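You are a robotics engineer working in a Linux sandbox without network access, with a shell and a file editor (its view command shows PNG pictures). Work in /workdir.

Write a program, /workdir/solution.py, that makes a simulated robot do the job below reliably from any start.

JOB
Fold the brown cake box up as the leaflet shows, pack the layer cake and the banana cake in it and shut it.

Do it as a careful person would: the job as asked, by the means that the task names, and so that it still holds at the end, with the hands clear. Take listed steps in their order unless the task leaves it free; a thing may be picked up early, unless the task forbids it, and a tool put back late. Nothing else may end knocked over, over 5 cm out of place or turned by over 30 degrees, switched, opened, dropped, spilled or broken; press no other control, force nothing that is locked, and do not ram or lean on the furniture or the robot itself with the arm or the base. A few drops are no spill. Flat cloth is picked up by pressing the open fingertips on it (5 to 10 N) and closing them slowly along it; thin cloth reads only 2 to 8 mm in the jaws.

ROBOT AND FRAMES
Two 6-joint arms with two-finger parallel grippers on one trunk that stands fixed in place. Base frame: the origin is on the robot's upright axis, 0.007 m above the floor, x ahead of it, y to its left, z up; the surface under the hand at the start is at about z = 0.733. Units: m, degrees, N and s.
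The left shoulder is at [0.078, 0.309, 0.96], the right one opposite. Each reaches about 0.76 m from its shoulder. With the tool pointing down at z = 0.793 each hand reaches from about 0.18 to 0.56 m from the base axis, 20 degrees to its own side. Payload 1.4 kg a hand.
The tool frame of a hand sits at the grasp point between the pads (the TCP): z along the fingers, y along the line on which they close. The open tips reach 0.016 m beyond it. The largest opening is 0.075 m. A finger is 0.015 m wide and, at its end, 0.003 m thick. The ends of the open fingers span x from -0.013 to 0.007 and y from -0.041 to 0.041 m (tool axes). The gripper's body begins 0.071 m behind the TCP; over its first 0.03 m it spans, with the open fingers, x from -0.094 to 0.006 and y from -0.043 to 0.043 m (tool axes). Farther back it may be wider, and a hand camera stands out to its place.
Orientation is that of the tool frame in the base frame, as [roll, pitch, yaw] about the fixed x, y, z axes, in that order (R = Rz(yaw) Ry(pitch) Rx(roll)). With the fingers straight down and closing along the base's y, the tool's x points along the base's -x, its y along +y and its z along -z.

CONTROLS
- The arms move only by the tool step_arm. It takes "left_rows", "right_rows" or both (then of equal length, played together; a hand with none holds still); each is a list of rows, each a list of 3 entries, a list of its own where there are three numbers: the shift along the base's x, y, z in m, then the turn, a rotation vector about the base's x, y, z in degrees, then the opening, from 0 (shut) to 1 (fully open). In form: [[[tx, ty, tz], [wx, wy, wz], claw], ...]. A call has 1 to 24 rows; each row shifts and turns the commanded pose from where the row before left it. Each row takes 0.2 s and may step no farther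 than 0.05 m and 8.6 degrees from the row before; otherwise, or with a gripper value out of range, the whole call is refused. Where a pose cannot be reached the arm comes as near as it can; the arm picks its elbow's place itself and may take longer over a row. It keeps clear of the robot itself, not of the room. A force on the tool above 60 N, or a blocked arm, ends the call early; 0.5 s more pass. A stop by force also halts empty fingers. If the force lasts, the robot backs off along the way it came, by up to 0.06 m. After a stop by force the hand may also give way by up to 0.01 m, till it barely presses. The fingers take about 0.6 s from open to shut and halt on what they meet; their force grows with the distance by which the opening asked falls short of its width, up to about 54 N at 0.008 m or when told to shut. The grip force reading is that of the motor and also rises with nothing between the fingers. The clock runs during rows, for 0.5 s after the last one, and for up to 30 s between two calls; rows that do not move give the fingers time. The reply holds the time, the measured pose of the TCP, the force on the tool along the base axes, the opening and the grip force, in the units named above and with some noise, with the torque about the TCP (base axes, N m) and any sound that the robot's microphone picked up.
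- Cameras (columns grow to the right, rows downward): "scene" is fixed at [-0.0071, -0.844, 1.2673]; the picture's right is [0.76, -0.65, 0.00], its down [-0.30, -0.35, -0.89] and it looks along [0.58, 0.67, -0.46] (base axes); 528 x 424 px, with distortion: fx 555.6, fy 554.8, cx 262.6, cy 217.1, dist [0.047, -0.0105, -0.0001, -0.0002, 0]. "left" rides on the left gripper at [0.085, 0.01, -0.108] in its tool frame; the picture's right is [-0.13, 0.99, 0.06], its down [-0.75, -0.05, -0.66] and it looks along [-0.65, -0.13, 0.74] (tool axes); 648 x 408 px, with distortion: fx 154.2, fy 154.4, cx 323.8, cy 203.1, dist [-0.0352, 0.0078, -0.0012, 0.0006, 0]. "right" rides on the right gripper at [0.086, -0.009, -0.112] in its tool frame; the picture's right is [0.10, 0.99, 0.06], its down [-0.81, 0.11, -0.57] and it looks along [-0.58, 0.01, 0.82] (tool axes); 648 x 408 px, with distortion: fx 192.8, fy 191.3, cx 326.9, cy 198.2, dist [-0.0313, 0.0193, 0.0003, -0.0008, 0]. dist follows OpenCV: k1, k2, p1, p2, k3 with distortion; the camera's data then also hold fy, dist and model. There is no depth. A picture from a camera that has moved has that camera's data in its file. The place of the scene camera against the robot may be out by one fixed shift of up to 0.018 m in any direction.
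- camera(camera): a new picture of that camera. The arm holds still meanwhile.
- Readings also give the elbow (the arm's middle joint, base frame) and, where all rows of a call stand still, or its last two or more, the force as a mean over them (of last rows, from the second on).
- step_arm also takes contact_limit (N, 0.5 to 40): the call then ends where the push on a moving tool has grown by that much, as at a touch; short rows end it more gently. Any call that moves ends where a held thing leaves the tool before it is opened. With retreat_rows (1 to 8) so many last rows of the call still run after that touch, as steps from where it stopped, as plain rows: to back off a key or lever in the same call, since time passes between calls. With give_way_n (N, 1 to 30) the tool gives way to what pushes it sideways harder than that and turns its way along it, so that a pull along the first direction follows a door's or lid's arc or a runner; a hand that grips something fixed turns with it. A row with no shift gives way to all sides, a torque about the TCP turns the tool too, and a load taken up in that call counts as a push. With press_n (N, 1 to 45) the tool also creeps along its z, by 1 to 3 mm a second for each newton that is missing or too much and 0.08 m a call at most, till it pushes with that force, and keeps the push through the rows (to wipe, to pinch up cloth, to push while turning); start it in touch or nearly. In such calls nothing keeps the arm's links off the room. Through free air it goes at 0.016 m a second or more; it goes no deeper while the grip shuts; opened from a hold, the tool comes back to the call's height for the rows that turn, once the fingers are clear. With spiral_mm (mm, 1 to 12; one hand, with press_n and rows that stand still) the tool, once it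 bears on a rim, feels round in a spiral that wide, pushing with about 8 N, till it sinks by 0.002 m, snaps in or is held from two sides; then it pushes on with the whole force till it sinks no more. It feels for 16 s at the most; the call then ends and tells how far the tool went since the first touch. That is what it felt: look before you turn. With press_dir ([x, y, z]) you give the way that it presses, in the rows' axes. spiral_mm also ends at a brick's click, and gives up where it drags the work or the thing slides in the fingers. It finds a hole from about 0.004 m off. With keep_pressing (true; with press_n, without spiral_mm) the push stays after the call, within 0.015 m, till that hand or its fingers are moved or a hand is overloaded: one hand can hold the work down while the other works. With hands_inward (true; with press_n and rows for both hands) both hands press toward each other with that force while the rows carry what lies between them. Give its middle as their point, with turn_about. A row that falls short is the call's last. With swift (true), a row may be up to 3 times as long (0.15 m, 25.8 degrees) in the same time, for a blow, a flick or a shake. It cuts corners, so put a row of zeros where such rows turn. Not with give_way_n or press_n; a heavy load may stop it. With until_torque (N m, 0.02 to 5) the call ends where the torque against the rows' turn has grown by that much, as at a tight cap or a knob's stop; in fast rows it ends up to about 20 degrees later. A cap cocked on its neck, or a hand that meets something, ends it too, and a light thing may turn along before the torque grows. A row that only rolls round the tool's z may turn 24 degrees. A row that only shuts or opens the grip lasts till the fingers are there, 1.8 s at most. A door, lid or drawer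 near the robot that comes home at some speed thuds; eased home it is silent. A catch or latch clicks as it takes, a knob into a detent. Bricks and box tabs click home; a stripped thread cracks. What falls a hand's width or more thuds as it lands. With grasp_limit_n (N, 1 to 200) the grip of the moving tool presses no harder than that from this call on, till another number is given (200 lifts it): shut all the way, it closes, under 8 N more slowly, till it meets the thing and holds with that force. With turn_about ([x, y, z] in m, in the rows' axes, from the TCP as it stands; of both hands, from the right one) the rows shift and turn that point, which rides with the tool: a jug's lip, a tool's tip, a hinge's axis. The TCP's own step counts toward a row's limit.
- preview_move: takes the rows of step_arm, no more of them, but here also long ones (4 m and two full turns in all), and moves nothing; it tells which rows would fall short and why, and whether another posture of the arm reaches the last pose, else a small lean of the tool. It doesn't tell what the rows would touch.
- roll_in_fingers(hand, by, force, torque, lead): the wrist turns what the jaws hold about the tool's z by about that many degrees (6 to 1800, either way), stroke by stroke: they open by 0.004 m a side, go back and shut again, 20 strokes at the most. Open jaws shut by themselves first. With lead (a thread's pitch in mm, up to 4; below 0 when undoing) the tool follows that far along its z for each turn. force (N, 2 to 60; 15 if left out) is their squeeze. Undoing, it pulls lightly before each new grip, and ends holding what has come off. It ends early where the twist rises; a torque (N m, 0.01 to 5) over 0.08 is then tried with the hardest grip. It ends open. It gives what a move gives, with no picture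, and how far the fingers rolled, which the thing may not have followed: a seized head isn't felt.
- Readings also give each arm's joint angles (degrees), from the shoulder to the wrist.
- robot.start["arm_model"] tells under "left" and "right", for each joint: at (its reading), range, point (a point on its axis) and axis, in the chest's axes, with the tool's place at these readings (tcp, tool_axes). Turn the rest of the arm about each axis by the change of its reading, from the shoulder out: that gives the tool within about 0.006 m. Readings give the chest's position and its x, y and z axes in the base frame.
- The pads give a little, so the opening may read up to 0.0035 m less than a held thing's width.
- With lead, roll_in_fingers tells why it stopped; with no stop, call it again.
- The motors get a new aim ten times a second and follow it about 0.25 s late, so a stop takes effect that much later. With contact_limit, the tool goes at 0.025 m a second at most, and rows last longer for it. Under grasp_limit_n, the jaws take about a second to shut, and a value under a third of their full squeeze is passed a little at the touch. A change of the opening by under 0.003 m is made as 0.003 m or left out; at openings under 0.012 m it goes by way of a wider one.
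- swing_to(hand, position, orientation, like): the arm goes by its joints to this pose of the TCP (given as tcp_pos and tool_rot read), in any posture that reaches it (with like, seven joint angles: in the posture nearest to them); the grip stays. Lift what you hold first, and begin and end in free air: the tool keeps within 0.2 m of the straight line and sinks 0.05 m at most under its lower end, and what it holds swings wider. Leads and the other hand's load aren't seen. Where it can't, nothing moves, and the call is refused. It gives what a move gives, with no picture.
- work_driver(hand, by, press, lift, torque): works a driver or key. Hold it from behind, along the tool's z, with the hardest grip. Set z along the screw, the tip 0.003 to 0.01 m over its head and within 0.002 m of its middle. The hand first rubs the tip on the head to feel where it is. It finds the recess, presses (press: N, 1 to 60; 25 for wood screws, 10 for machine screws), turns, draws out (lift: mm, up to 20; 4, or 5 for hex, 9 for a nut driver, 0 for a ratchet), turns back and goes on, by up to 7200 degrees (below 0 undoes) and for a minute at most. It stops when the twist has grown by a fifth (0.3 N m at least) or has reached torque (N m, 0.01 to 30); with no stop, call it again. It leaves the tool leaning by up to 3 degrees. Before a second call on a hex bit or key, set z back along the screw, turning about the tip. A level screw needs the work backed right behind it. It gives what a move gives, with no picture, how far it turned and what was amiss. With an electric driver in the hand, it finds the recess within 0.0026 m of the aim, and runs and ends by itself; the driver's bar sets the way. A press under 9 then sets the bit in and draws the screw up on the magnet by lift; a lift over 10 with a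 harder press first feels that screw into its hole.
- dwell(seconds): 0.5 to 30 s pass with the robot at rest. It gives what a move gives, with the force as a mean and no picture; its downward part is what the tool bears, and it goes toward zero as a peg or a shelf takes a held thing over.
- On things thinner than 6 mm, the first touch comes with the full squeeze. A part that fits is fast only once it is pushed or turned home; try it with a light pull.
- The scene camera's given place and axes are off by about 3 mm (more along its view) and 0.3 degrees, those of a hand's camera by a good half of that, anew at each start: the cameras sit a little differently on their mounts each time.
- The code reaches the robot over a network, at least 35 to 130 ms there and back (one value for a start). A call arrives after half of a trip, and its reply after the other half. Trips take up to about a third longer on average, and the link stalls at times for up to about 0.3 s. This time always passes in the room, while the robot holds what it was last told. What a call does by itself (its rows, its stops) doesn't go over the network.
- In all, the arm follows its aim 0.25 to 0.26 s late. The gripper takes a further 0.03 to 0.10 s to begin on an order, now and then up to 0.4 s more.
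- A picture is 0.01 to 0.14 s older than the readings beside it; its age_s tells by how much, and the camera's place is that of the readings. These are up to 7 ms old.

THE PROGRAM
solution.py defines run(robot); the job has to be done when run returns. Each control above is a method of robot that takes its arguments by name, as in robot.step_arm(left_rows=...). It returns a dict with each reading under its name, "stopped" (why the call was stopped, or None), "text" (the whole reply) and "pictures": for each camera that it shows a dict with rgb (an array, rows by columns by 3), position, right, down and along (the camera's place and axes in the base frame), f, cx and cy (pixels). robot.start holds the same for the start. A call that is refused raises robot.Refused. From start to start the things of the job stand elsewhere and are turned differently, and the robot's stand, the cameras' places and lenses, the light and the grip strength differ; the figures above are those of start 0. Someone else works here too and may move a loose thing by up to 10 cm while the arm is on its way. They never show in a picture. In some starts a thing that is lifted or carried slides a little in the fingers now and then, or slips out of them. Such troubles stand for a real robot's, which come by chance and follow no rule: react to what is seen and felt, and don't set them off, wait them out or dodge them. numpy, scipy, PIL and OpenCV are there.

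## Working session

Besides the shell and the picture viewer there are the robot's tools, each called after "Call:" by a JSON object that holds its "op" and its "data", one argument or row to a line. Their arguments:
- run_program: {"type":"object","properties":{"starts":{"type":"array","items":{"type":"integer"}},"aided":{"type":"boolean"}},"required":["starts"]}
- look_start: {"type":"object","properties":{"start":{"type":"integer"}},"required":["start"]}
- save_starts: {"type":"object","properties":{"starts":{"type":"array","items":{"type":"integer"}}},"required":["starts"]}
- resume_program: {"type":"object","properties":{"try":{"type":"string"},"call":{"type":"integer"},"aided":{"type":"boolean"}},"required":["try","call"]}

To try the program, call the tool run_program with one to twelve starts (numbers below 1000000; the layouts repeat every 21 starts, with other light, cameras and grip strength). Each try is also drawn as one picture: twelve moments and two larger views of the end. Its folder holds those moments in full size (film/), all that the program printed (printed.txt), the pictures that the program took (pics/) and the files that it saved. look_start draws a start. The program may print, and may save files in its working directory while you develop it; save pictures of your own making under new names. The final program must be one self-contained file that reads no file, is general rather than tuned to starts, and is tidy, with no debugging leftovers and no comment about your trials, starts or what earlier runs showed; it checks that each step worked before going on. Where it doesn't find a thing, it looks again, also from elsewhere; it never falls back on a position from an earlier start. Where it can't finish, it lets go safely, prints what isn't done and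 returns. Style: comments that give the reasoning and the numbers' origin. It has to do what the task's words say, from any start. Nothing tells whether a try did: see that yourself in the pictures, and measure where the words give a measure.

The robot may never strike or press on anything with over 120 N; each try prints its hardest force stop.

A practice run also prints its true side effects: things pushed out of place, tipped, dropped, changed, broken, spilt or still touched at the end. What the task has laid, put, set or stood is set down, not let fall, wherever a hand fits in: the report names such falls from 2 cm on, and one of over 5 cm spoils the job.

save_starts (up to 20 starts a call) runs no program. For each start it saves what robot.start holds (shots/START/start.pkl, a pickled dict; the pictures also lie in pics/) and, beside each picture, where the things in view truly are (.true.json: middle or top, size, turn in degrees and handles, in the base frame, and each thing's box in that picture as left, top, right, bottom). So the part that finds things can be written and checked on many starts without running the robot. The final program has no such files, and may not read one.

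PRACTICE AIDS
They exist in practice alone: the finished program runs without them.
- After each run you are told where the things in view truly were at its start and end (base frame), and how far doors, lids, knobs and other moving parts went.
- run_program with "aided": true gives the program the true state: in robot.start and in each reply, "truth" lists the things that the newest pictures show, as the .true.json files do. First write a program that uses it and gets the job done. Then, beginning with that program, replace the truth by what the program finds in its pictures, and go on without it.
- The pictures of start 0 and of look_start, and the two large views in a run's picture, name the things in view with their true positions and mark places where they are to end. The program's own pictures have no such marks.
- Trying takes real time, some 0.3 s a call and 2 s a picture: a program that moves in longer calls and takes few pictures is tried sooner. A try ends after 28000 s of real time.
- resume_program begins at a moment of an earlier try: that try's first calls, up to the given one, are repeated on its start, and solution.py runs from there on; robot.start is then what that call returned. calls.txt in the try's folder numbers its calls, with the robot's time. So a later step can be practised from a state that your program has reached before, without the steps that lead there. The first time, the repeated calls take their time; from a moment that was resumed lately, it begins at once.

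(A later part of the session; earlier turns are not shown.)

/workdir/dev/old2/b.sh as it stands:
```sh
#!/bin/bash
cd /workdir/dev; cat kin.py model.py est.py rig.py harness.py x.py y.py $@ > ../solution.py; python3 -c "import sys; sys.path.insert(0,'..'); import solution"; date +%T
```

```bash
cd /workdir/dev && cat b.sh && ./b.sh && wc -l ../solution.py ../src/*.py && ls ../runs | tail -5
```

```text
#!/bin/bash
# b.sh [final | extra files]: builds solution.py, with the development harness unless "final"
cd /workdir/dev; if [ "$1" = final ]; then cat ../src/[a-y]_*.py; else cat ../src/[a-y]_*.py harness.py $@; fi > ../solution.py; python3 -c "import sys; sys.path.insert(0,'..'); import solution"; date +%T
10:25:54
  2022 ../solution.py
   107 ../src/a_geometry.py
   103 ../src/b_arms.py
    71 ../src/c_blank.py
   453 ../src/d_vision.py
   261 ../src/e_rig.py
   425 ../src/f_fold.py
   271 ../src/g_cakes.py
   179 ../src/h_lid.py
    34 ../src/i_run.py
  3926 total
085_start53
086_start53
087_start53
088_start53
089_start53
```

```bash
cd /workdir/dev && cat mocks.sh && ls
```

```text
#!/bin/bash
cd /workdir/dev; seq 0 20 | xargs -P2 -I{} sh -c './py mock.py {} | grep -v "is folded" | sed "s/CARRY://g; s/r0o0//g" | tr "\n" " "; echo -n "| "'; echo
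b.sh
ck.py
ckpt.py
comb.py
common.py
cv.py
cw.py
ed.py
gx.py
harness.py
ld.py
lg.py
mock.py
mocks.sh
mont.py
n.sh
old
old2
ov.py
ov2.py
pic.py
py
s.py
st.py
t_boxed.py
t_cake.py
t_cal.py
t_col.py
t_err.py
t_far.py
t_find.py
t_g10.py
t_g11.py
t_g12.py
t_g13.py
t_g3.py
t_g4.py
t_g5.py
t_g6.py
t_g7.py
t_g8.py
t_g9.py
t_gl.py
t_gl2.py
t_gl3.py
t_grasp.py
t_grip.py
t_grip2.py
t_l1.py
t_lid.py
t_o1.py
t_o2.py
t_s1.py
t_shape.py
t_sig.py
t_survey.py
t_sv.py
t_top.py
t_track.py
t_v1.py
t_v2.py
t_v3.py
t_v4.py
t_x.py
tab.py
top.py
tr.py
trb.py
x.py
```

```bash
cd /workdir/src && cat a_geometry.py b_arms.py c_blank.py
```

```text
"""Folds the cake box, packs the layer cake and the banana cake in it and shuts it.

The blank is the measuring rod: fitting its outline to pictures gives the errors of the arms and cameras, and from
then on the box's place and the angle of every crease. Each step is planned from that state and checked against it.

Units are mm, degrees, N and s. The box's frame has its origin in the middle of the base's card, u pointing away from
the robot ("near" to "far"), v from the back wall to the front wall, and z up.
"""
import itertools
import re
from contextlib import contextmanager, suppress

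import cv2
import numpy as np
from scipy.spatial.transform import Rotation

EX, EY, EZ = np.eye(3)
NONE = np.zeros(3)


class Failed(Exception):
    """A step did not work, and the program has no further way of mending it."""


# ---------------------------------------------------------------- geometry

def sind(degrees):
    return np.sin(np.radians(degrees))


def cosd(degrees):
    return np.cos(np.radians(degrees))


def bearing(x, y):
    return np.degrees(np.arctan2(y, x))


def norm(v):
    return np.linalg.norm(v, axis=-1)


def unit(v):
    v = np.asarray(v, float)
    return v / (norm(v)[..., None] + 1e-12)


def rot(axis, degrees):
    return cv2.Rodrigues(unit(axis) * np.radians(degrees))[0]


def turn_between(A, B):
    """The rotation vector that takes pose A's axes to pose B's."""
    return np.degrees(Rotation.from_matrix(B[:3, :3] @ A[:3, :3].T).as_rotvec())


def pose(R, p=NONE):
    T = np.eye(4)
    T[:3, :3], T[:3, 3] = R, p
    return T


def shift(x, y, z):
    return pose(np.eye(3), (x, y, z))


def twist(x):
    """A small move from three shifts and three turns."""
    return pose(cv2.Rodrigues(np.radians(x[3:6]))[0], x[:3])


def lying(x, y, z, yaw):
    return pose(rot(EZ, yaw), (x, y, z))


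def inv(T):
    return pose(T[:3, :3].T, -T[:3, :3].T @ T[:3, 3])


def apply(T, points):
    return np.asarray(points, float) @ T[:3, :3].T + T[:3, 3]


def blend(A, B, t):
    w = turn_between(A, B)
    return pose(rot(w, t * norm(w)) @ A[:3, :3], A[:3, 3] + t * (B[:3, 3] - A[:3, 3]))


def corners(xs, ys, zs):
    return np.array([(x, y, z) for x in xs for y in ys for z in zs], float)


def climb(score, x, steps, finest):
    """Maximises a score by trying each number up and down, halving the steps down to `finest`."""
    x, steps, best = np.array(x, float), np.array(steps, float), score(x)
    for _ in range(40):
        before = best
        for i in np.flatnonzero(steps >= finest):
            for way in (1, -1):
                y = x.copy()
                y[i] += way * steps[i]
                if (value := score(y)) > best:
                    x, best = y, value
                    break
        if best == before:
            steps /= 2
    return x


# ---------------------------------------------------------------- the arms

# Link lengths and joint ranges are those of robot.start["arm_model"], the ranges less 2 degrees.
SIDE = {"left": 1, "right": -1}
SHOULDER_OUT, UPPER, FORE, FORE_UP, WRIST = 20, 264, 245, 60, 74
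TOOL = np.array([44, 0, 166.3])
LOW = np.array([-148.0, -88, 14, -88, -88, -118])
HIGH = np.array([148.0, 118, 175, 88, 88, 118])
TIP = np.array([0, 0, 16.0])  # the fingers' ends in the tool's frame
JAWS = 75.0
DOWN = np.diag([-1.0, 1, -1])


def foot(hand):
    return np.array([60.0, 300 * SIDE[hand], 960])


def read_joints(hand, reply):
    """The six real joints among the seven readings, with the mirroring of the right arm undone."""
    q, s = reply[hand + "_joint angles"], -SIDE[hand]
    return np.array([s * q[0], q[1], q[3], q[4], s * (q[5] - 90), s * q[6]])


def read_pose(hand, reply):
    R = Rotation.from_euler("xyz", reply[hand + "_tool_rot"], degrees=True).as_matrix()
    return pose(R, 1000 * np.array(reply[hand + "_tcp_pos"]))


def chain(hand, q):
    """The tool's pose, and a point and the direction of each joint's axis."""
    R1 = rot(EZ, q[0])
    R2 = R1 @ rot(EY, q[1])
    R3 = R2 @ rot(EY, q[2])
    R4 = R3 @ rot(EY, q[3])
    R5 = R4 @ rot(EX, q[4])
    R6 = R5 @ rot(EZ, q[5])
    p1 = foot(hand)
    p2 = p1 + R1[:, 0] * SHOULDER_OUT
    p3 = p2 + R2[:, 2] * UPPER
    p4 = p3 + R3[:, 2] * FORE - R3[:, 0] * FORE_UP
    p5 = p4 + R4[:, 2] * WRIST
    axes = np.array([EZ, R1[:, 1], R1[:, 1], R1[:, 1], R4[:, 0], R5[:, 2]])
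    return pose(R6, p5 + R6 @ TOOL), np.array([p1, p2, p3, p4, p5, p5]), axes


def solve(hand, T):
    """The joint angles for a tool pose, with the elbow up and the wrist unflipped."""
    R = T[:3, :3]
    w = T[:3, 3] - R @ TOOL - foot(hand)
    q1 = bearing(w[0], w[1])
    M = rot(EZ, -q1) @ R
    pitch = bearing(M[2, 2], M[0, 2]) % 360
    r = np.hypot(w[0], w[1]) - SHOULDER_OUT - WRIST * sind(pitch)
    z = w[2] - WRIST * cosd(pitch)
    fore = np.hypot(FORE, FORE_UP)
    bend = np.degrees(np.arccos(np.clip((r * r + z * z - UPPER ** 2 - fore ** 2) / (2 * UPPER * fore), -1, 1)))
    q2 = bearing(z, r) - bearing(UPPER + fore * cosd(bend), fore * sind(bend))
    q3 = bend + bearing(FORE, FORE_UP)
    return np.array([q1, q2, q3, pitch - q2 - q3, -np.degrees(np.arcsin(np.clip(M[1, 2], -1, 1))), bearing(M[1, 1], M[1, 0])])


def room(q):
    """Degrees left to the nearest joint stop. A nearly straight elbow counts as one: under 50 degrees, which is
    a room of 3, the hand can be 10 mm short of its reading."""
    return min((q - LOW).min(), (HIGH - q).min(), (q[2] - 25) / 9)


def aim(z, y):
    """Tool axes with the fingers along z, closing as nearly along y as that allows."""
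    z = unit(z)
    y = unit(y - np.dot(y, z) * z)
    return np.column_stack([np.cross(y, z), y, z])


def placed(R, point, at=TIP):
    """The tool pose that puts the tool's point `at` on `point`."""
    return pose(R, point - R @ at)


def fingertip(way, gap, up=0):
    """The inner face of one finger (way +1 or -1 along the tool's y), `up` from its end."""
    return TIP + (0, way * gap / 2, -up)


def hand_shapes(gap):
    """The gripper as convex lumps in the tool's frame: the task's figures, and the taper that the hand's camera shows."""
    finger = np.vstack([corners((-7, 6), (0, 3), [16]), corners([-45], (0, 10), [-28]), corners((-94, 7), (0, 20), (-52, -71))])
    fingers = [(finger + (0, gap / 2, 0)) * (1, way, 1) for way in (1, -1)]
    return fingers + [corners((-94, 8), (-45, 45), (-60, -90)), corners((-75, -13), (-30, 30), (-90, -200))]


CAMERA_LUMP = np.vstack([corners((72, 104), (-24, 24), (-100, -136)), corners([-20], (-6, 6), (-112, -128))])


def arm_shapes(hand, q):
    """The links as convex lumps in the base frame."""
    _, (_, shoulder, elbow, wrist, knuckle, _), axes = chain(hand, q)
    up = -FORE_UP * (rot(EZ, q[0]) @ rot(EY, q[1] + q[2]))[:, 0]
    ball = unit(corners(*[(-1, 0, 1)] * 3))
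    links = [(shoulder, elbow, 50), (elbow, elbow + up, 52), (elbow + up, wrist, 38), (wrist, knuckle, 58)]
    return [np.vstack([a + radius * ball, b + radius * ball]) for a, b, radius in links]


# ---------------------------------------------------------------- the blank

CARD = 3.0
# Where the creases lie on the blank, as measured on pictures of it.
HALF_U, HALF_V, WALL = 91.4, 81.5, 53.0
EAR_V, TOP_V, INNER_V, FLAP_V, WING_U = 78.3, 134.5, 141.3, -287.2, 87.0
LID_V = -TOP_V


def build_blank():
    """Each panel as (parent, a point of its crease, the crease's axis, outline), lying flat. Folding up is positive."""
    def both(*half):
        return [*half] + [(-u, v) for u, v in reversed(half)]
    panels = {
        "base": (None, (0, 0), EX, both((HALF_U, -HALF_V), (HALF_U, HALF_V))),
        "front": ("base", (0, HALF_V), EX, both((92.7, HALF_V), (92.7, TOP_V))),
        "top": ("front", (0, TOP_V), EX, both((89.3, TOP_V), (89.3, INNER_V))),
        "inner": ("top", (0, INNER_V), EX, both((89, INNER_V), (86.3, 193.2), (67.5, 193.2), (66, 196), (35.5, 196), (34, 193.2))),
        "back": ("base", (0, -HALF_V), -EX, both((92.7, LID_V), (92.7, -HALF_V))),
        "lid": ("back", (0, LID_V), -EX, both((WING_U, FLAP_V), (WING_U, LID_V))),
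        "flap": ("lid", (0, FLAP_V), -EX, both((71, -333), (83, FLAP_V))),
    }
    side = [(HALF_U, -EAR_V), (144.8, -EAR_V), (144.8, EAR_V), (HALF_U, EAR_V)]
    ear = [(95, EAR_V), (142.5, EAR_V), (142.5, 119), (133.3, 139.3), (95, 139.3)]
    wing = [(WING_U, -283), (132.2, -264.5), (132.2, -191.5), (120.5, -168.5), (105.5, -150.5), (WING_U, -139.7)]
    for s, end in ((-1, "near "), (1, "far ")):
        panels[end + "side"] = ("base", (s * HALF_U, 0), -s * EY, [(s * u, v) for u, v in side][::s])
        panels[end + "front ear"] = (end + "side", (0, EAR_V), EX, [(s * u, v) for u, v in ear][::s])
        panels[end + "back ear"] = (end + "side", (0, -EAR_V), -EX, [(s * u, -v) for u, v in ear][::-s])
        panels[end + "wing"] = ("lid", (s * WING_U, 0), -s * EY, [(s * u, v) for u, v in wing][::s])
    return {name: (parent, np.array([*at, 0]), axis, np.array([(u, v, 0) for u, v in outline]))
            for name, (parent, at, axis, outline) in panels.items()}


def edge_marks(outline, spacing=5):
    """Points along an anticlockwise outline, and the outward direction at each."""
    points, outward = [], []
    for a, b in zip(outline, np.roll(outline, -1, 0)):
        n = int(norm(b - a) / spacing)
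        points += [a + (b - a) * (i + 0.5) / n for i in range(n)]
        outward += [np.cross(unit(b - a), EZ)] * n
    return np.array(points), np.array(outward)


def finer(outline, spacing=30):
    """The outline with enough corners added to follow a wide lens's distortion."""
    return np.vstack([np.linspace(a, b, 1 + int(norm(b - a) / spacing), endpoint=False)
                      for a, b in zip(outline, np.roll(outline, -1, 0))])


PANELS = build_blank()
CREASES = list(PANELS)[1:]
MARKS = {name: edge_marks(panel[3]) for name, panel in PANELS.items()}
RIMS = {name: finer(panel[3]) for name, panel in PANELS.items()}


def panel_frames(angles):
    """For each panel, the move from its flat place to its folded one, in the box's frame."""
    frames = {"base": np.eye(4)}
    for name in CREASES:
        parent, at, axis, _ = PANELS[name]
        R = rot(axis, angles.get(name, 0.0))
        frames[name] = frames[parent] @ pose(R, at - R @ at)
    return frames


def outside(name, u, v, gap=0, **angles):
    """Where the blank's point (u, v) of a panel gets to when folded, taken `gap` off the box's outer face."""
    return apply(panel_frames(angles)[name], (u, v, -CARD / 2 - gap))
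```

```bash
cd /workdir/src && cat d_vision.py
```

```text
# ---------------------------------------------------------------- seeing the box

# Colours are log(red/green) and log(blue/green), counted from the grey table's, which takes out light and colour cast.
BROWN = np.array([0.14, -0.20])
# How far across the model's outline each round of a fit looks (px). An uncalibrated hand is off by up to 25 px.
NARROW, WIDE = (8, 6, 4, 3, 3), (25, 25, 16, 10, 6, 4, 3, 3)
# A picture's own slack in degrees a joint: small for the camera that the work goes by, larger for those that only help.
STEADY, LOOSE = 0.15, 0.4
TABLE_Z = 737.0  # about the task's figure; the fit finds the true height
FITS = 0.62  # the share of the outline that a fit must find; a wrong fit can match about half


def sample(image, px):
    px = px.astype(np.float32)
    return cv2.remap(image, px[..., 0], px[..., 1], cv2.INTER_LINEAR, borderMode=cv2.BORDER_REPLICATE)


def grow(mask, pixels):
    return cv2.dilate(mask, np.ones((2 * pixels + 1,) * 2, np.uint8))


def likeness(hue, colour):
    """0 to 1: whether a hue lies in the colour's direction from grey, and at least half as far. Shade deepens it."""
    along = hue @ colour / (colour @ colour)
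    across = hue @ (colour[1], -colour[0]) / (colour @ colour)
    return (np.clip(0.5 + (along - 0.55) / 0.3, 0, 1) / (1 + (across / (0.2 + 0.3 * np.abs(along))) ** 6)).astype(np.float32)


def far_off(ground):
    """Which of these places (x, y) lie in the room beyond the table."""
    return (np.abs(ground - (400, -180)) > (380, 580)).any(-1)


class View:
    """One picture, with its lens and the robot's readings at that moment."""

    def __init__(self, name, picture, reply):
        self.name, self.lens, self.reply = name, picture, reply
        self.q = {hand: read_joints(hand, reply) for hand in SIDE}
        U, _, V = np.linalg.svd(np.column_stack([picture["right"], picture["down"], picture["along"]]))
        self.read = pose(U @ V, 1000 * np.array(picture["position"]))
        self.rgb = cv2.GaussianBlur(np.asarray(picture["rgb"], np.float32), (0, 0), 0.7)
        self.shape, self.clipped = self.rgb.shape[:2], self.rgb[..., 0] > 248
        self.hue = np.log((self.rgb[..., [0, 2]] + 8) / (self.rgb[..., [1]] + 8))
        self.slack = np.zeros(6)
        self.clear = self.card = self.votes = None

    def project(self, P):
        """Pixels of points in the camera's frame."""
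        lens = self.lens
        z = np.maximum(P[..., 2], 2.0)
        x, y = P[..., 0] / z, P[..., 1] / z
        k1, k2, p1, p2, k3 = lens.get("dist", np.zeros(5))
        # The lens's polynomial holds only as far out as the picture's corners.
        r2 = np.minimum(x * x + y * y, 1.2 * (lens["cx"] ** 2 + lens["cy"] ** 2) / lens["f"] ** 2)
        g = 1 + r2 * (k1 + r2 * (k2 + r2 * k3)) + 2 * np.clip(p1 * y + p2 * x, -0.01, 0.01)
        return np.stack([lens["cx"] + lens["f"] * (x * g + p2 * r2), lens["cy"] + lens.get("fy", lens["f"]) * (y * g + p1 * r2)], -1)

    def shows(self, P):
        """Which points in the camera's frame are in the picture and not behind the robot."""
        return (norm(P[..., :2]) < 2.3 * (P[..., 2] - 10)) & (sample(self.clear, np.atleast_3d(self.project(P).T).T) > 0.99).reshape(P.shape[:-1])

    def paint(self, outlines, scale=1.0, convex=False):
        """The mask that these outlines, in the camera's frame, cover."""
        mask = np.zeros([int(n * scale) for n in self.shape], np.uint8)
        px = np.int32(16 * ((self.project(np.vstack(outlines)) + 0.5) * scale - 0.5))
        for part in np.split(px, np.cumsum([len(outline) for outline in outlines])[:-1]):
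            if len(part) > 2:
                cv2.fillPoly(mask, [cv2.convexHull(part) if convex else part], 1, shift=4)
        return mask

    def balance(self, region, percent=60):
        """Counts hues from the table's, taken as the least brown part of a region."""
        hue = self.hue[(region > 0) & (self.clear > 0) & ~self.clipped]
        if len(hue) > 50:
            warmth = hue[:, 0] - hue[:, 1]
            self.hue = self.hue - np.median(hue[warmth <= np.percentile(warmth, percent)], 0)
        # Where red is overexposed, blue alone has to tell brown from grey.
        red, blue = self.hue[self.clipped].T
        self.hue[self.clipped, 0] = np.maximum(red, blue * BROWN[0] / BROWN[1])

    def ground(self, camera):
        """Where each pixel's ray comes down to the table's height. The lens's distortion does not matter here."""
        rows, columns = np.indices(self.shape)
        rays = np.dstack([columns - self.lens["cx"], rows - self.lens["cy"], 0 * rows + self.lens["f"]]) @ camera[:3, :3].T
        return camera[:2, 3] + rays[..., :2] * (TABLE_Z - camera[2, 3]) / np.minimum(rays[..., 2:], -1e-3)

    def mark_card(self, region, ground):
        """Marks the card, learning its shade in this picture from the brown pixels of a region."""
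        hue = self.hue[(region > 0) & (self.clear > 0)]
        hue = hue[likeness(hue, 0.7 * BROWN) > 0.5]
        shade = np.median(hue, 0) if len(hue) > 200 else BROWN
        self.card = likeness(self.hue, shade * min(1, 0.27 / norm(shade)))
        # The blank may overhang the table's near edge (x from 250 to 390), and a brown floor is told by its own shade.
        floor = self.hue[(ground[..., 0] < 250) & ~far_off(ground) & (self.card * self.clear > 0.5) & (grow(region, 15) == 0)]
        if len(floor) > 500 and norm(apart := np.median(floor, 0) - shade) > 0.1:
            self.card *= np.clip(2.5 - 4 * (self.hue - shade) @ apart / (apart @ apart), ground[..., 0] > 390, 1)
        # Light from the card makes deep shadows brown. They cannot be told from its underside, so both are left out.
        light = self.rgb.sum(-1)
        gloom = np.uint8((self.card > 0.5) & (light < 0.4 * np.average(light, weights=self.card * region + 1e-9)))
        self.clear *= 1 - grow(cv2.morphologyEx(gloom, cv2.MORPH_OPEN, np.ones((4, 4))), 1)
        votes = np.minimum(2 * self.card - 1, ~far_off(ground))  # the room has brown things of its own
        self.votes = cv2.resize(votes * self.clear, (self.shape[1] // 2, self.shape[0] // 2), interpolation=cv2.INTER_AREA)


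class Belief:
    """A Kalman filter over the errors of the arms and cameras, the box's place and the angles of its creases.

    Each arm has six joint offsets, a move of its foot, a move of its camera and four sags that go with the posture.
    Each picture may besides be off by a little slack of its own, for what that model leaves out.
    """
    ARM = {"left": slice(0, 22), "right": slice(22, 44)}
    SCENE, PLACE, FOLDS = slice(44, 50), slice(50, 54), slice(54, 54 + len(CREASES))
    # The task's figures: joints of 2 to 6 degrees in all, camera mounts of 2 to 3 mm, a scene shift of up to 18 mm.
    SIGMA = np.array(2 * ([2, 2, 2, 2.5, 2.5, 2.5] + [5, 5, 5, 1, 1, 1] + [2, 2, 3.5, 0.2, 0.2, 0.2] + [0.5, 0.5, 0.7, 0.4])
                     + [10, 10, 10, 0.3, 0.3, 0.3] + [20, 20, 12, 3] + [0.01] * len(CREASES))

    def __init__(self, x=0 * SIGMA, cov=np.diag(SIGMA ** 2)):
        self.x, self.cov = x.copy(), cov.copy()

    @property
    def place(self):
        """The box's x, y, z and yaw."""
        return self.x[self.PLACE]

    @property
    def box(self):
        return lying(*self.place)

    @property
    def folds(self):
        return dict(zip(CREASES, self.x[self.FOLDS]))

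    def doubt(self, i, sigma):
        self.cov[i], self.cov[:, i] = 0, 0
        self.cov[i, i] = sigma ** 2

    def expect(self, crease, angle, sigma):
        """Tells the filter what a crease should now measure; an angle of None leaves it as it was."""
        i = self.FOLDS.start + CREASES.index(crease)
        self.x[i] = self.x[i] if angle is None else angle
        self.doubt(i, sigma)

    def jostled(self, sigma):
        """This belief, given that the box may have slid by about so much."""
        belief = Belief(self.x, self.cov)
        for i, s in ((0, sigma), (1, sigma), (3, sigma / 3)):
            belief.doubt(self.PLACE.start + i, s)
        return belief

    def freeze(self):
        """Ends the calibration, so that no later misfit can spoil it."""
        for i in (*range(self.PLACE.start), self.PLACE.start + 2):
            self.doubt(i, 1e-3)

    def correction(self, hand, q, x=None, slack=0.0):
        """The move from where the hand is read to where it is."""
        e = (self.x if x is None else x)[self.ARM[hand]]
        lean = sind([q[1], q[1] + q[2], q[1] + q[2] + q[3], q[4]])
        at = shift(*foot(hand))
        bent = chain(hand, q + e[:6] + np.r_[0, e[18:] * lean, 0] + slack)[0]
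        return at @ twist(e[6:12]) @ inv(at) @ bent @ inv(chain(hand, q)[0])

    def camera(self, view, x=None, slack=None):
        x = self.x if x is None else x
        slack = view.slack if slack is None else slack
        if view.name == "scene":
            return view.read @ twist(x[self.SCENE] + slack * [8, 8, 8, 0.3, 0.3, 0.3])
        return self.correction(view.name, view.q[view.name], x, slack) @ view.read @ twist(x[self.ARM[view.name]][12:18])

    def camera_slopes(self, view):
        """How points in the camera's frame shift and turn with each state and with the picture's slack."""
        n = len(self.x)
        part = self.ARM.get(view.name, self.SCENE)
        C, slopes = self.camera(view), np.zeros((6, n + 6))
        for i in [*range(part.start, part.stop), *range(n, n + 6)]:
            y = np.r_[self.x, view.slack]
            y[i] += 0.01
            D = inv(self.camera(view, y[:n], y[n:])) @ C
            slopes[:, i] = np.r_[D[:3, 3], D[2, 1], D[0, 2], D[1, 0]] / 0.01
        return slopes

    def frames(self, x):
        B = lying(*x[self.PLACE])
        return {name: B @ F for name, F in panel_frames(dict(zip(CREASES, x[self.FOLDS]))).items()}

    @staticmethod
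    def silhouette(view, T, frames, scale=1.0, faces=(0,)):
        return view.paint([apply(T @ frames[name], RIMS[name] + z * EZ) for name in PANELS for z in faces], scale)

    def mask_robot(self, view):
        T, lumps = inv(self.camera(view)), []
        for hand in SIDE:
            to_camera = T @ self.correction(hand, view.q[hand])
            shapes = hand_shapes(1000 * view.reply[hand + "_grip_width"]) + [CAMERA_LUMP] * (hand != view.name)
            lumps += [apply(to_camera @ read_pose(hand, view.reply), shape) for shape in shapes]
            if hand != view.name:
                lumps += [apply(to_camera, shape) for shape in arm_shapes(hand, view.q[hand])]
        hidden = view.paint([lump[lump[:, 2] > 25] for lump in lumps], convex=True)
        hidden[[0, -1]], hidden[:, [0, -1]] = 1, 1
        view.clear = np.float32(1 - grow(hidden, 3))

    def prepare(self, view):
        view.slack = np.zeros(6)
        self.mask_robot(view)
        box = self.silhouette(view, inv(self.camera(view)), self.frames(self.x))
        # No colour cast makes grey as red as a brown floor is. If glare hides the table near the box, its rest has to do.
        table = (1 - grow(box, 8)) * view.clear * (view.hue[..., 0] < 0.18) * ~view.clipped
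        ring, ground = table * grow(box, 40), view.ground(self.camera(view))
        view.balance(ring if ring.sum() > 1000 else table * ~far_off(ground))
        view.mark_card(box, ground)
        return view

    def search(self, views):
        """A rough fit: moves whatever is doubtful about the box until its silhouette covers the most card."""
        cameras = [inv(self.camera(view)) for view in views]
        sigma = np.sqrt(np.diag(self.cov))

        def score(x):
            frames = self.frames(x)
            votes = sum((view.votes * self.silhouette(view, T, frames, 0.5)).sum() for view, T in zip(views, cameras))
            return votes - 8 * (((x - self.x) / sigma) ** 2).sum()

        x, steps = self.x.copy(), np.where(sigma > 2.5, sigma, 0)
        steps[:self.PLACE.start], steps[self.PLACE.start + 2] = 0, 0
        unknown = self.FOLDS.start + np.flatnonzero(sigma[self.FOLDS] >= 15)
        steps[unknown] = 12
        for _ in range(1 + unknown.any()):  # two angles can look alike, so all are tried, and again with the box in place
            angles = [x[unknown], *itertools.product(*[range(0, 121, 6 * len(unknown)) for _ in unknown])]
            guesses = np.tile(x, (len(angles), 1))
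            guesses[:, unknown] = angles
            x = climb(score, max(guesses, key=score), steps, 0.8)
        return x

    def outline(self, view, T, frames):
        """The model's edge points that border on the background: panel, place, pixel and outward normal of each."""
        eye, parts = inv(T)[:3, 3], []
        for k, (name, F) in enumerate(frames.items()):
            P, out = apply(F, MARKS[name][0]), MARKS[name][1] @ F[:3, :3].T
            # A cut edge is bright enough to count as card only where it faces up; else the visible face's end shows.
            lit = (((eye - P) * out).sum(1) > 0) & (out[:, 2] > 0.3)
            face = np.sign((eye - P) @ F[:3, 2]) * np.where(lit, -1, 1)
            parts.append((np.full(len(P), k), P + np.outer(face * CARD / 2, F[:3, 2]), out, np.cross(F[:3, 2], out)))
        panel, P, out, along = (np.concatenate(part) for part in zip(*parts))
        px = view.project(apply(T, P))
        normal = unit(view.project(apply(T, P + along)) - px) @ [[0, -1], [1, 0]]
        spread = (normal * (view.project(apply(T, P + out)) - px)).sum(1)
        normal *= np.sign(spread)[:, None]
        beyond = px[:, None] + np.array([2.2, 3.5, 6])[:, None] * normal[:, None]
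        covered = sample(self.silhouette(view, T, frames, faces=(-CARD / 2, CARD / 2)), beyond).any(1)
        end_on = np.abs((unit(eye - P) * along).sum(1)) > 0.93
        keep = view.shows(apply(T, P)) & ~covered & ~end_on & (np.abs(spread) > 0.08)
        return panel[keep], P[keep], px[keep], normal[keep]

    def edges(self, view, slopes, x, reach):
        """Looks across the model's outline for the card's edge. Gives the misses (px), their slopes and the number sought."""
        C, frames = self.camera(view, x), self.frames(x)
        panel, P, px, normal = self.outline(view, inv(C), frames)
        if len(P) == 0:
            return np.zeros(0), np.zeros((0, len(x) + 6)), 0
        offsets = np.arange(-reach - 3, reach + 3.1, 0.5)
        lines = px[:, None] + offsets[:, None] * normal[:, None]
        card, colour = sample(view.card, lines), sample(view.rgb, lines)
        step = card[:, 1:-11] * (1 - card[:, 11:-1]) * sample(view.clear, lines)[:, 6:-6]
        contrast = norm(colour[:, 5:-7] - colour[:, 7:-5])
        i = np.arange(len(P))
        j = np.clip((step * contrast ** (0.3 if reach > 6 else 1)).argmax(1), 1, step.shape[1] - 2)
        a, b, c = contrast[i, j - 1], contrast[i, j], contrast[i, j + 1]
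        miss = offsets[6 + j] + 0.5 * np.clip(0.5 * (a - c) / np.minimum(a - 2 * b + c, -1e-3), -1, 1)

        seen = apply(inv(C), P)
        G = np.stack([((view.project(seen + 0.01 * e) - px) * normal).sum(1) / 0.01 for e in np.eye(3)], 1)
        J = np.hstack([G, np.cross(seen, G)]) @ slopes
        G = G @ C[:3, :3].T
        J[:, self.PLACE] = np.c_[G, np.radians(np.cross(P - x[self.PLACE][:3], G)[:, 2])]
        for k, name in enumerate(frames):
            while name != "base":
                parent, at, axis, _ = PANELS[name]
                lever = np.cross(frames[name][:3, :3] @ axis, P[panel == k] - apply(frames[name], at))
                J[panel == k, self.FOLDS.start + CREASES.index(name)] = np.radians((lever * G[panel == k]).sum(1))
                name = parent
        found = step[i, j] > 0.3
        # Against a brown floor or under tinted light, hue fails. That is no fault of the fit if some edge is there.
        sharp = (np.abs(offsets[6 + contrast.argmax(1)]) < 2) & (contrast.max(1) > 15)
        return miss[found], J[found], len(P) - np.maximum(0.8 * sharp, 0.5 * (card.min(1) > 0.3))[~found].sum()

    def fitted(self, views, reaches=NARROW):
        """The belief that these pictures lead to, and for each the share of the outline that was found in place."""
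        n, x = len(self.x), self.search([self.prepare(view) for view in views])
        slopes = [self.camera_slopes(view) for view in views]
        prior = np.diag(np.r_[np.zeros(n), np.repeat([STEADY] + [LOOSE] * (len(views) - 1), 6) ** -2.0])
        prior[:n, :n] = np.linalg.inv(self.cov)
        y = np.r_[x - self.x, np.zeros(6 * len(views))]
        for reach in reaches:
            misses, rows, sought = zip(*[self.edges(view, slope, x, reach) for view, slope in zip(views, slopes)])
            J = np.vstack([np.c_[row[:, :n], np.kron(own, row[:, n:])] for row, own in zip(rows, np.eye(len(views)))])
            r = np.concatenate(misses) + J @ y
            for turn in range(6):  # wrong edges are weighed down step by step
                weight = (1 + ((r - J @ y) / max(0.8, reach / (1.5 + turn))) ** 2) ** -2 / max(1.0, reach / 4) ** 2
                information = J.T @ (J * weight[:, None]) + prior
                y = np.linalg.solve(information, J.T @ (weight * r))
            x = self.x + y[:n]
            for view, slack in zip(views, y[n:].reshape(-1, 6)):
                view.slack = slack
        hits = np.split(np.abs(r - J @ y) < 1.8, np.cumsum([len(miss) for miss in misses])[:-1])
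        return Belief(x, np.linalg.inv(information)[:n, :n]), [hit.sum() / max(count, 50) for hit, count in zip(hits, sought)]


# The part of the table that the arms can reach, as a grid for views from above.
CELL = 5
GRID = np.mgrid[100:850:CELL, -750:650:CELL, 0:1][..., 0].transpose(1, 2, 0).astype(float)
TABLE_MIDDLE = finer(corners((380, 680), (-550, 330), [TABLE_Z])[[0, 1, 3, 2]])


def from_above(belief, view, image, z):
    """An image of the view laid onto the grid at height z, and where the view sees the grid."""
    P = apply(inv(belief.camera(view)), GRID + z * EZ)
    return sample(image, view.project(P)), view.shows(P)


def slide(votes, outlines, ring, allowed):
    """Slides and turns a flat shape over a map of votes. Gives the four best places, 60 or more apart, as (x, y, yaw)."""
    half, matches = int(max(norm(outline).max() for outline in outlines) / CELL) + ring + 1, []
    yaws = range(-180, 180, 4)
    for yaw in yaws:
        stencil = np.zeros((2 * half + 1,) * 2, np.uint8)
        for outline in outlines:
            cv2.fillPoly(stencil, [np.int32(16 * ((outline @ rot(EZ, yaw).T)[:, 1::-1] / CELL + half))], 1, shift=4)
        kernel = np.float32(2.0 * stencil - grow(stencil, ring)) / stencil.sum()
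        matches.append(cv2.filter2D(np.float32(votes), -1, kernel, borderType=cv2.BORDER_CONSTANT))
    for _ in range(4):
        turn, i, j = np.unravel_index(np.where(allowed, matches, -np.inf).argmax(), np.shape(matches))
        allowed = allowed & (norm(GRID - GRID[i, j]) > 60)
        yield *GRID[i, j, :2], yaws[turn]


def find_blank(views):
    """A rough first belief, from pictures of the flat blank; None if no two cameras agree on it."""
    votes, belief = 0, Belief()
    for view in views:
        belief.mask_robot(view)
        region = view.paint([apply(inv(belief.camera(view)), TABLE_MIDDLE)])
        view.balance(region, 35)
        view.mark_card(region, view.ground(belief.camera(view)))
        card, seen = from_above(belief, view, view.card, TABLE_Z)
        votes = votes + (2 * card - 1) * seen * (2 if view.name == "scene" else 1)
    best, most = None, 1.4
    for x, y, yaw in slide(votes, list(RIMS.values()), 5, (np.abs(GRID[..., :2] - (480, -50)) < (170, 420)).all(-1)):
        belief, total = Belief(), 0
        belief.place[:] = x, y, TABLE_Z, yaw
        for view in views:
            fit, (share,) = belief.fitted([view], WIDE)
            if share > FITS:
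                belief, total = fit, total + share
        if total > most:
            best, most = Belief(belief.x), total
    return best


# ---------------------------------------------------------------- seeing the cakes

CAKES = ("layer cake", "banana cake")
CAKE_SIZE = np.array([124, 46, 31.5])  # of both, as measured on pictures; the fit allows for some percent more or less


class Cake:
    """A cake as a block that lies at x, y, z (its underside) and yaw."""

    def __init__(self, name, x, y, z, yaw, percent=100):
        self.name, self.numbers = name, np.array([x, y, z, yaw, percent], float)
        self.frame, self.size = lying(x, y, z, yaw), CAKE_SIZE * percent / 100

    def moved(self, frame):
        return Cake(self.name, *frame[:3, 3], bearing(*frame[:2, 0]), self.numbers[4])

    def rim(self, level=1, margin=0):
        """Its outline in the base frame, at the underside (0) or the top (1)."""
        x, y = self.size[:2] / 2 + margin
        return apply(self.frame, finer(corners((-x, x), (-y, y), [level * self.size[2]])[[0, 1, 3, 2]]))

    def patch(self, view, T, margin=0, boxed=False):
        """The pixels by which it is known: its top, and the banana cake's brown sides too unless they are seen against card."""
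        levels = (0.9, 1) if boxed or self.name == "layer cake" else (0.1, 1)
        return view.paint([apply(T, np.vstack([self.rim(level, margin) for level in levels]))], convex=True)


def crust(view):
    """How much redder than card each pixel is."""
    return cv2.GaussianBlur(np.float32(view.hue @ (1, -BROWN[0] / BROWN[1])), (0, 0), 1)


def mottled_patch(view):
    """The banana cake against card: its crust is redder and its slices are yellower. In deep shadow, hue is mere noise."""
    light, usable = view.rgb.sum(-1), view.clear * (1 - grow(np.uint8(view.hue[..., 0] < -0.12), 2))
    unlike = np.abs(crust(view) - np.median(np.r_[crust(view)[usable > 0], 0]))
    unlike *= np.minimum(1, light / np.average(light, weights=usable + 1e-9)) * usable
    mask = cv2.morphologyEx(np.uint8(unlike > max(0.045, 0.3 * unlike.max())), cv2.MORPH_OPEN, np.ones((2, 2)))
    blobs = cv2.findContours(cv2.morphologyEx(mask, cv2.MORPH_CLOSE, np.ones((5, 5))), cv2.RETR_EXTERNAL, cv2.CHAIN_APPROX_SIMPLE)[0]
    parts = [blob for blob in blobs if cv2.contourArea(blob) >= 0.15 * max(map(cv2.contourArea, blobs))]
    return cv2.fillPoly(0 * mask, [cv2.convexHull(np.vstack(parts))], 1) if parts else mask


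def cake_votes(name, view, boxed=False):
    """1 where a pixel has the cake's colour, -1 where it has the ground's. The line is drawn at a quarter of its depth of hue."""
    if boxed and name == "banana cake":
        return np.float32((2.0 * mottled_patch(view) - 1) * view.clear)
    red, blue = view.hue[..., 0], view.hue[..., 1]
    fade = np.interp(view.rgb[..., 1], (130, 230), (1, 0.3))  # the share of its hue that a glossy top keeps in glare
    green, brown = np.minimum(-red - 0.08 * fade, -red - blue - 0.2 * fade), np.minimum(red - blue - 0.06 - 0.14 * fade, red)
    return np.float32(np.clip((green if name == "layer cake" else brown) / (0.04 * fade), -1, 1) * view.clear)


def fit_cake(belief, views, cake, steps=(10, 10, 0, 8, 3), boxed=False):
    """The cake moved to where the pictures show it, and how well it stands out there (up to 1)."""
    cameras, votes, clear = [inv(belief.camera(view)) for view in views], [], []
    for view, T in zip(views, cameras):
        belief.mask_robot(view)
        mouth = view.paint([apply(T @ belief.box, 0.92 * RIMS["base"] + WALL * EZ)])
        view.clear *= mouth if boxed else 1 - grow(belief.silhouette(view, T, belief.frames(belief.x)), 2)
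        view.balance(mouth if boxed else cake.patch(view, T, 50) - cake.patch(view, T, 15), 100)
        clear.append(view.clear * (view.rgb[..., 1] < 240))  # full glare is white on cake and table alike
        votes.append(cake_votes(cake.name, view, boxed) * clear[-1])

    def total(images, numbers, margin=0):
        patches = [Cake(cake.name, *numbers).patch(view, T, margin, boxed) for view, T in zip(views, cameras)]
        return sum(image[patch > 0].sum() for image, patch in zip(images, patches))

    found = climb(lambda numbers: total(votes, numbers) * (1 - ((numbers[4] - 100) / 30) ** 2), cake.numbers, steps, 0.4)
    inside = total(votes, found) / max(total(clear, found), 150)
    around = (total(votes, found, 12) - total(votes, found)) / max(total(clear, found, 12) - total(clear, found), 100)
    cake = Cake(cake.name, *found)
    if cake.name == "banana cake" and inside > 0:  # with its slices it is mottled, unlike a drawn box or a brown floor
        tones = np.concatenate([crust(view)[cake.patch(view, T, 0, boxed) * view.clear > 0] for view, T in zip(views, cameras)])
        inside = min(inside, np.ptp(np.percentile(tones, (20, 90))) / 0.11)
    return cake, min(inside, -around)


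def find_cake(belief, views, name):
    """The likeliest place of a cake on the table, and how sure that is: up to 0.8, if the pictures show all of it."""
    table, votes, voters = belief.place[2] - CARD / 2, 0, 1
    for view in views:
        T = inv(belief.camera(view))
        belief.mask_robot(view)
        view.clear *= 1 - grow(belief.silhouette(view, T, belief.frames(belief.x)), 2)
        view.balance(view.paint([apply(T, TABLE_MIDDLE)]), 100)
        vote, seen = from_above(belief, view, cake_votes(name, view), table + CAKE_SIZE[2])
        votes, voters = votes + vote * seen, voters + seen
    places = slide(votes / voters, [Cake(name, 0, 0, 0, 0).rim()], 3, (np.abs(GRID[..., :2] - (530, 100)) < (230, 500)).all(-1))
    cake, quality = max((fit_cake(belief, views, Cake(name, x, y, table, yaw)) for x, y, yaw in places), key=lambda fit: fit[1])
    shown = np.any([view.shows(apply(inv(belief.camera(view)), cake.rim())) for view in views], 0)
    return cake, min(quality, shown.mean() - 0.2)
```

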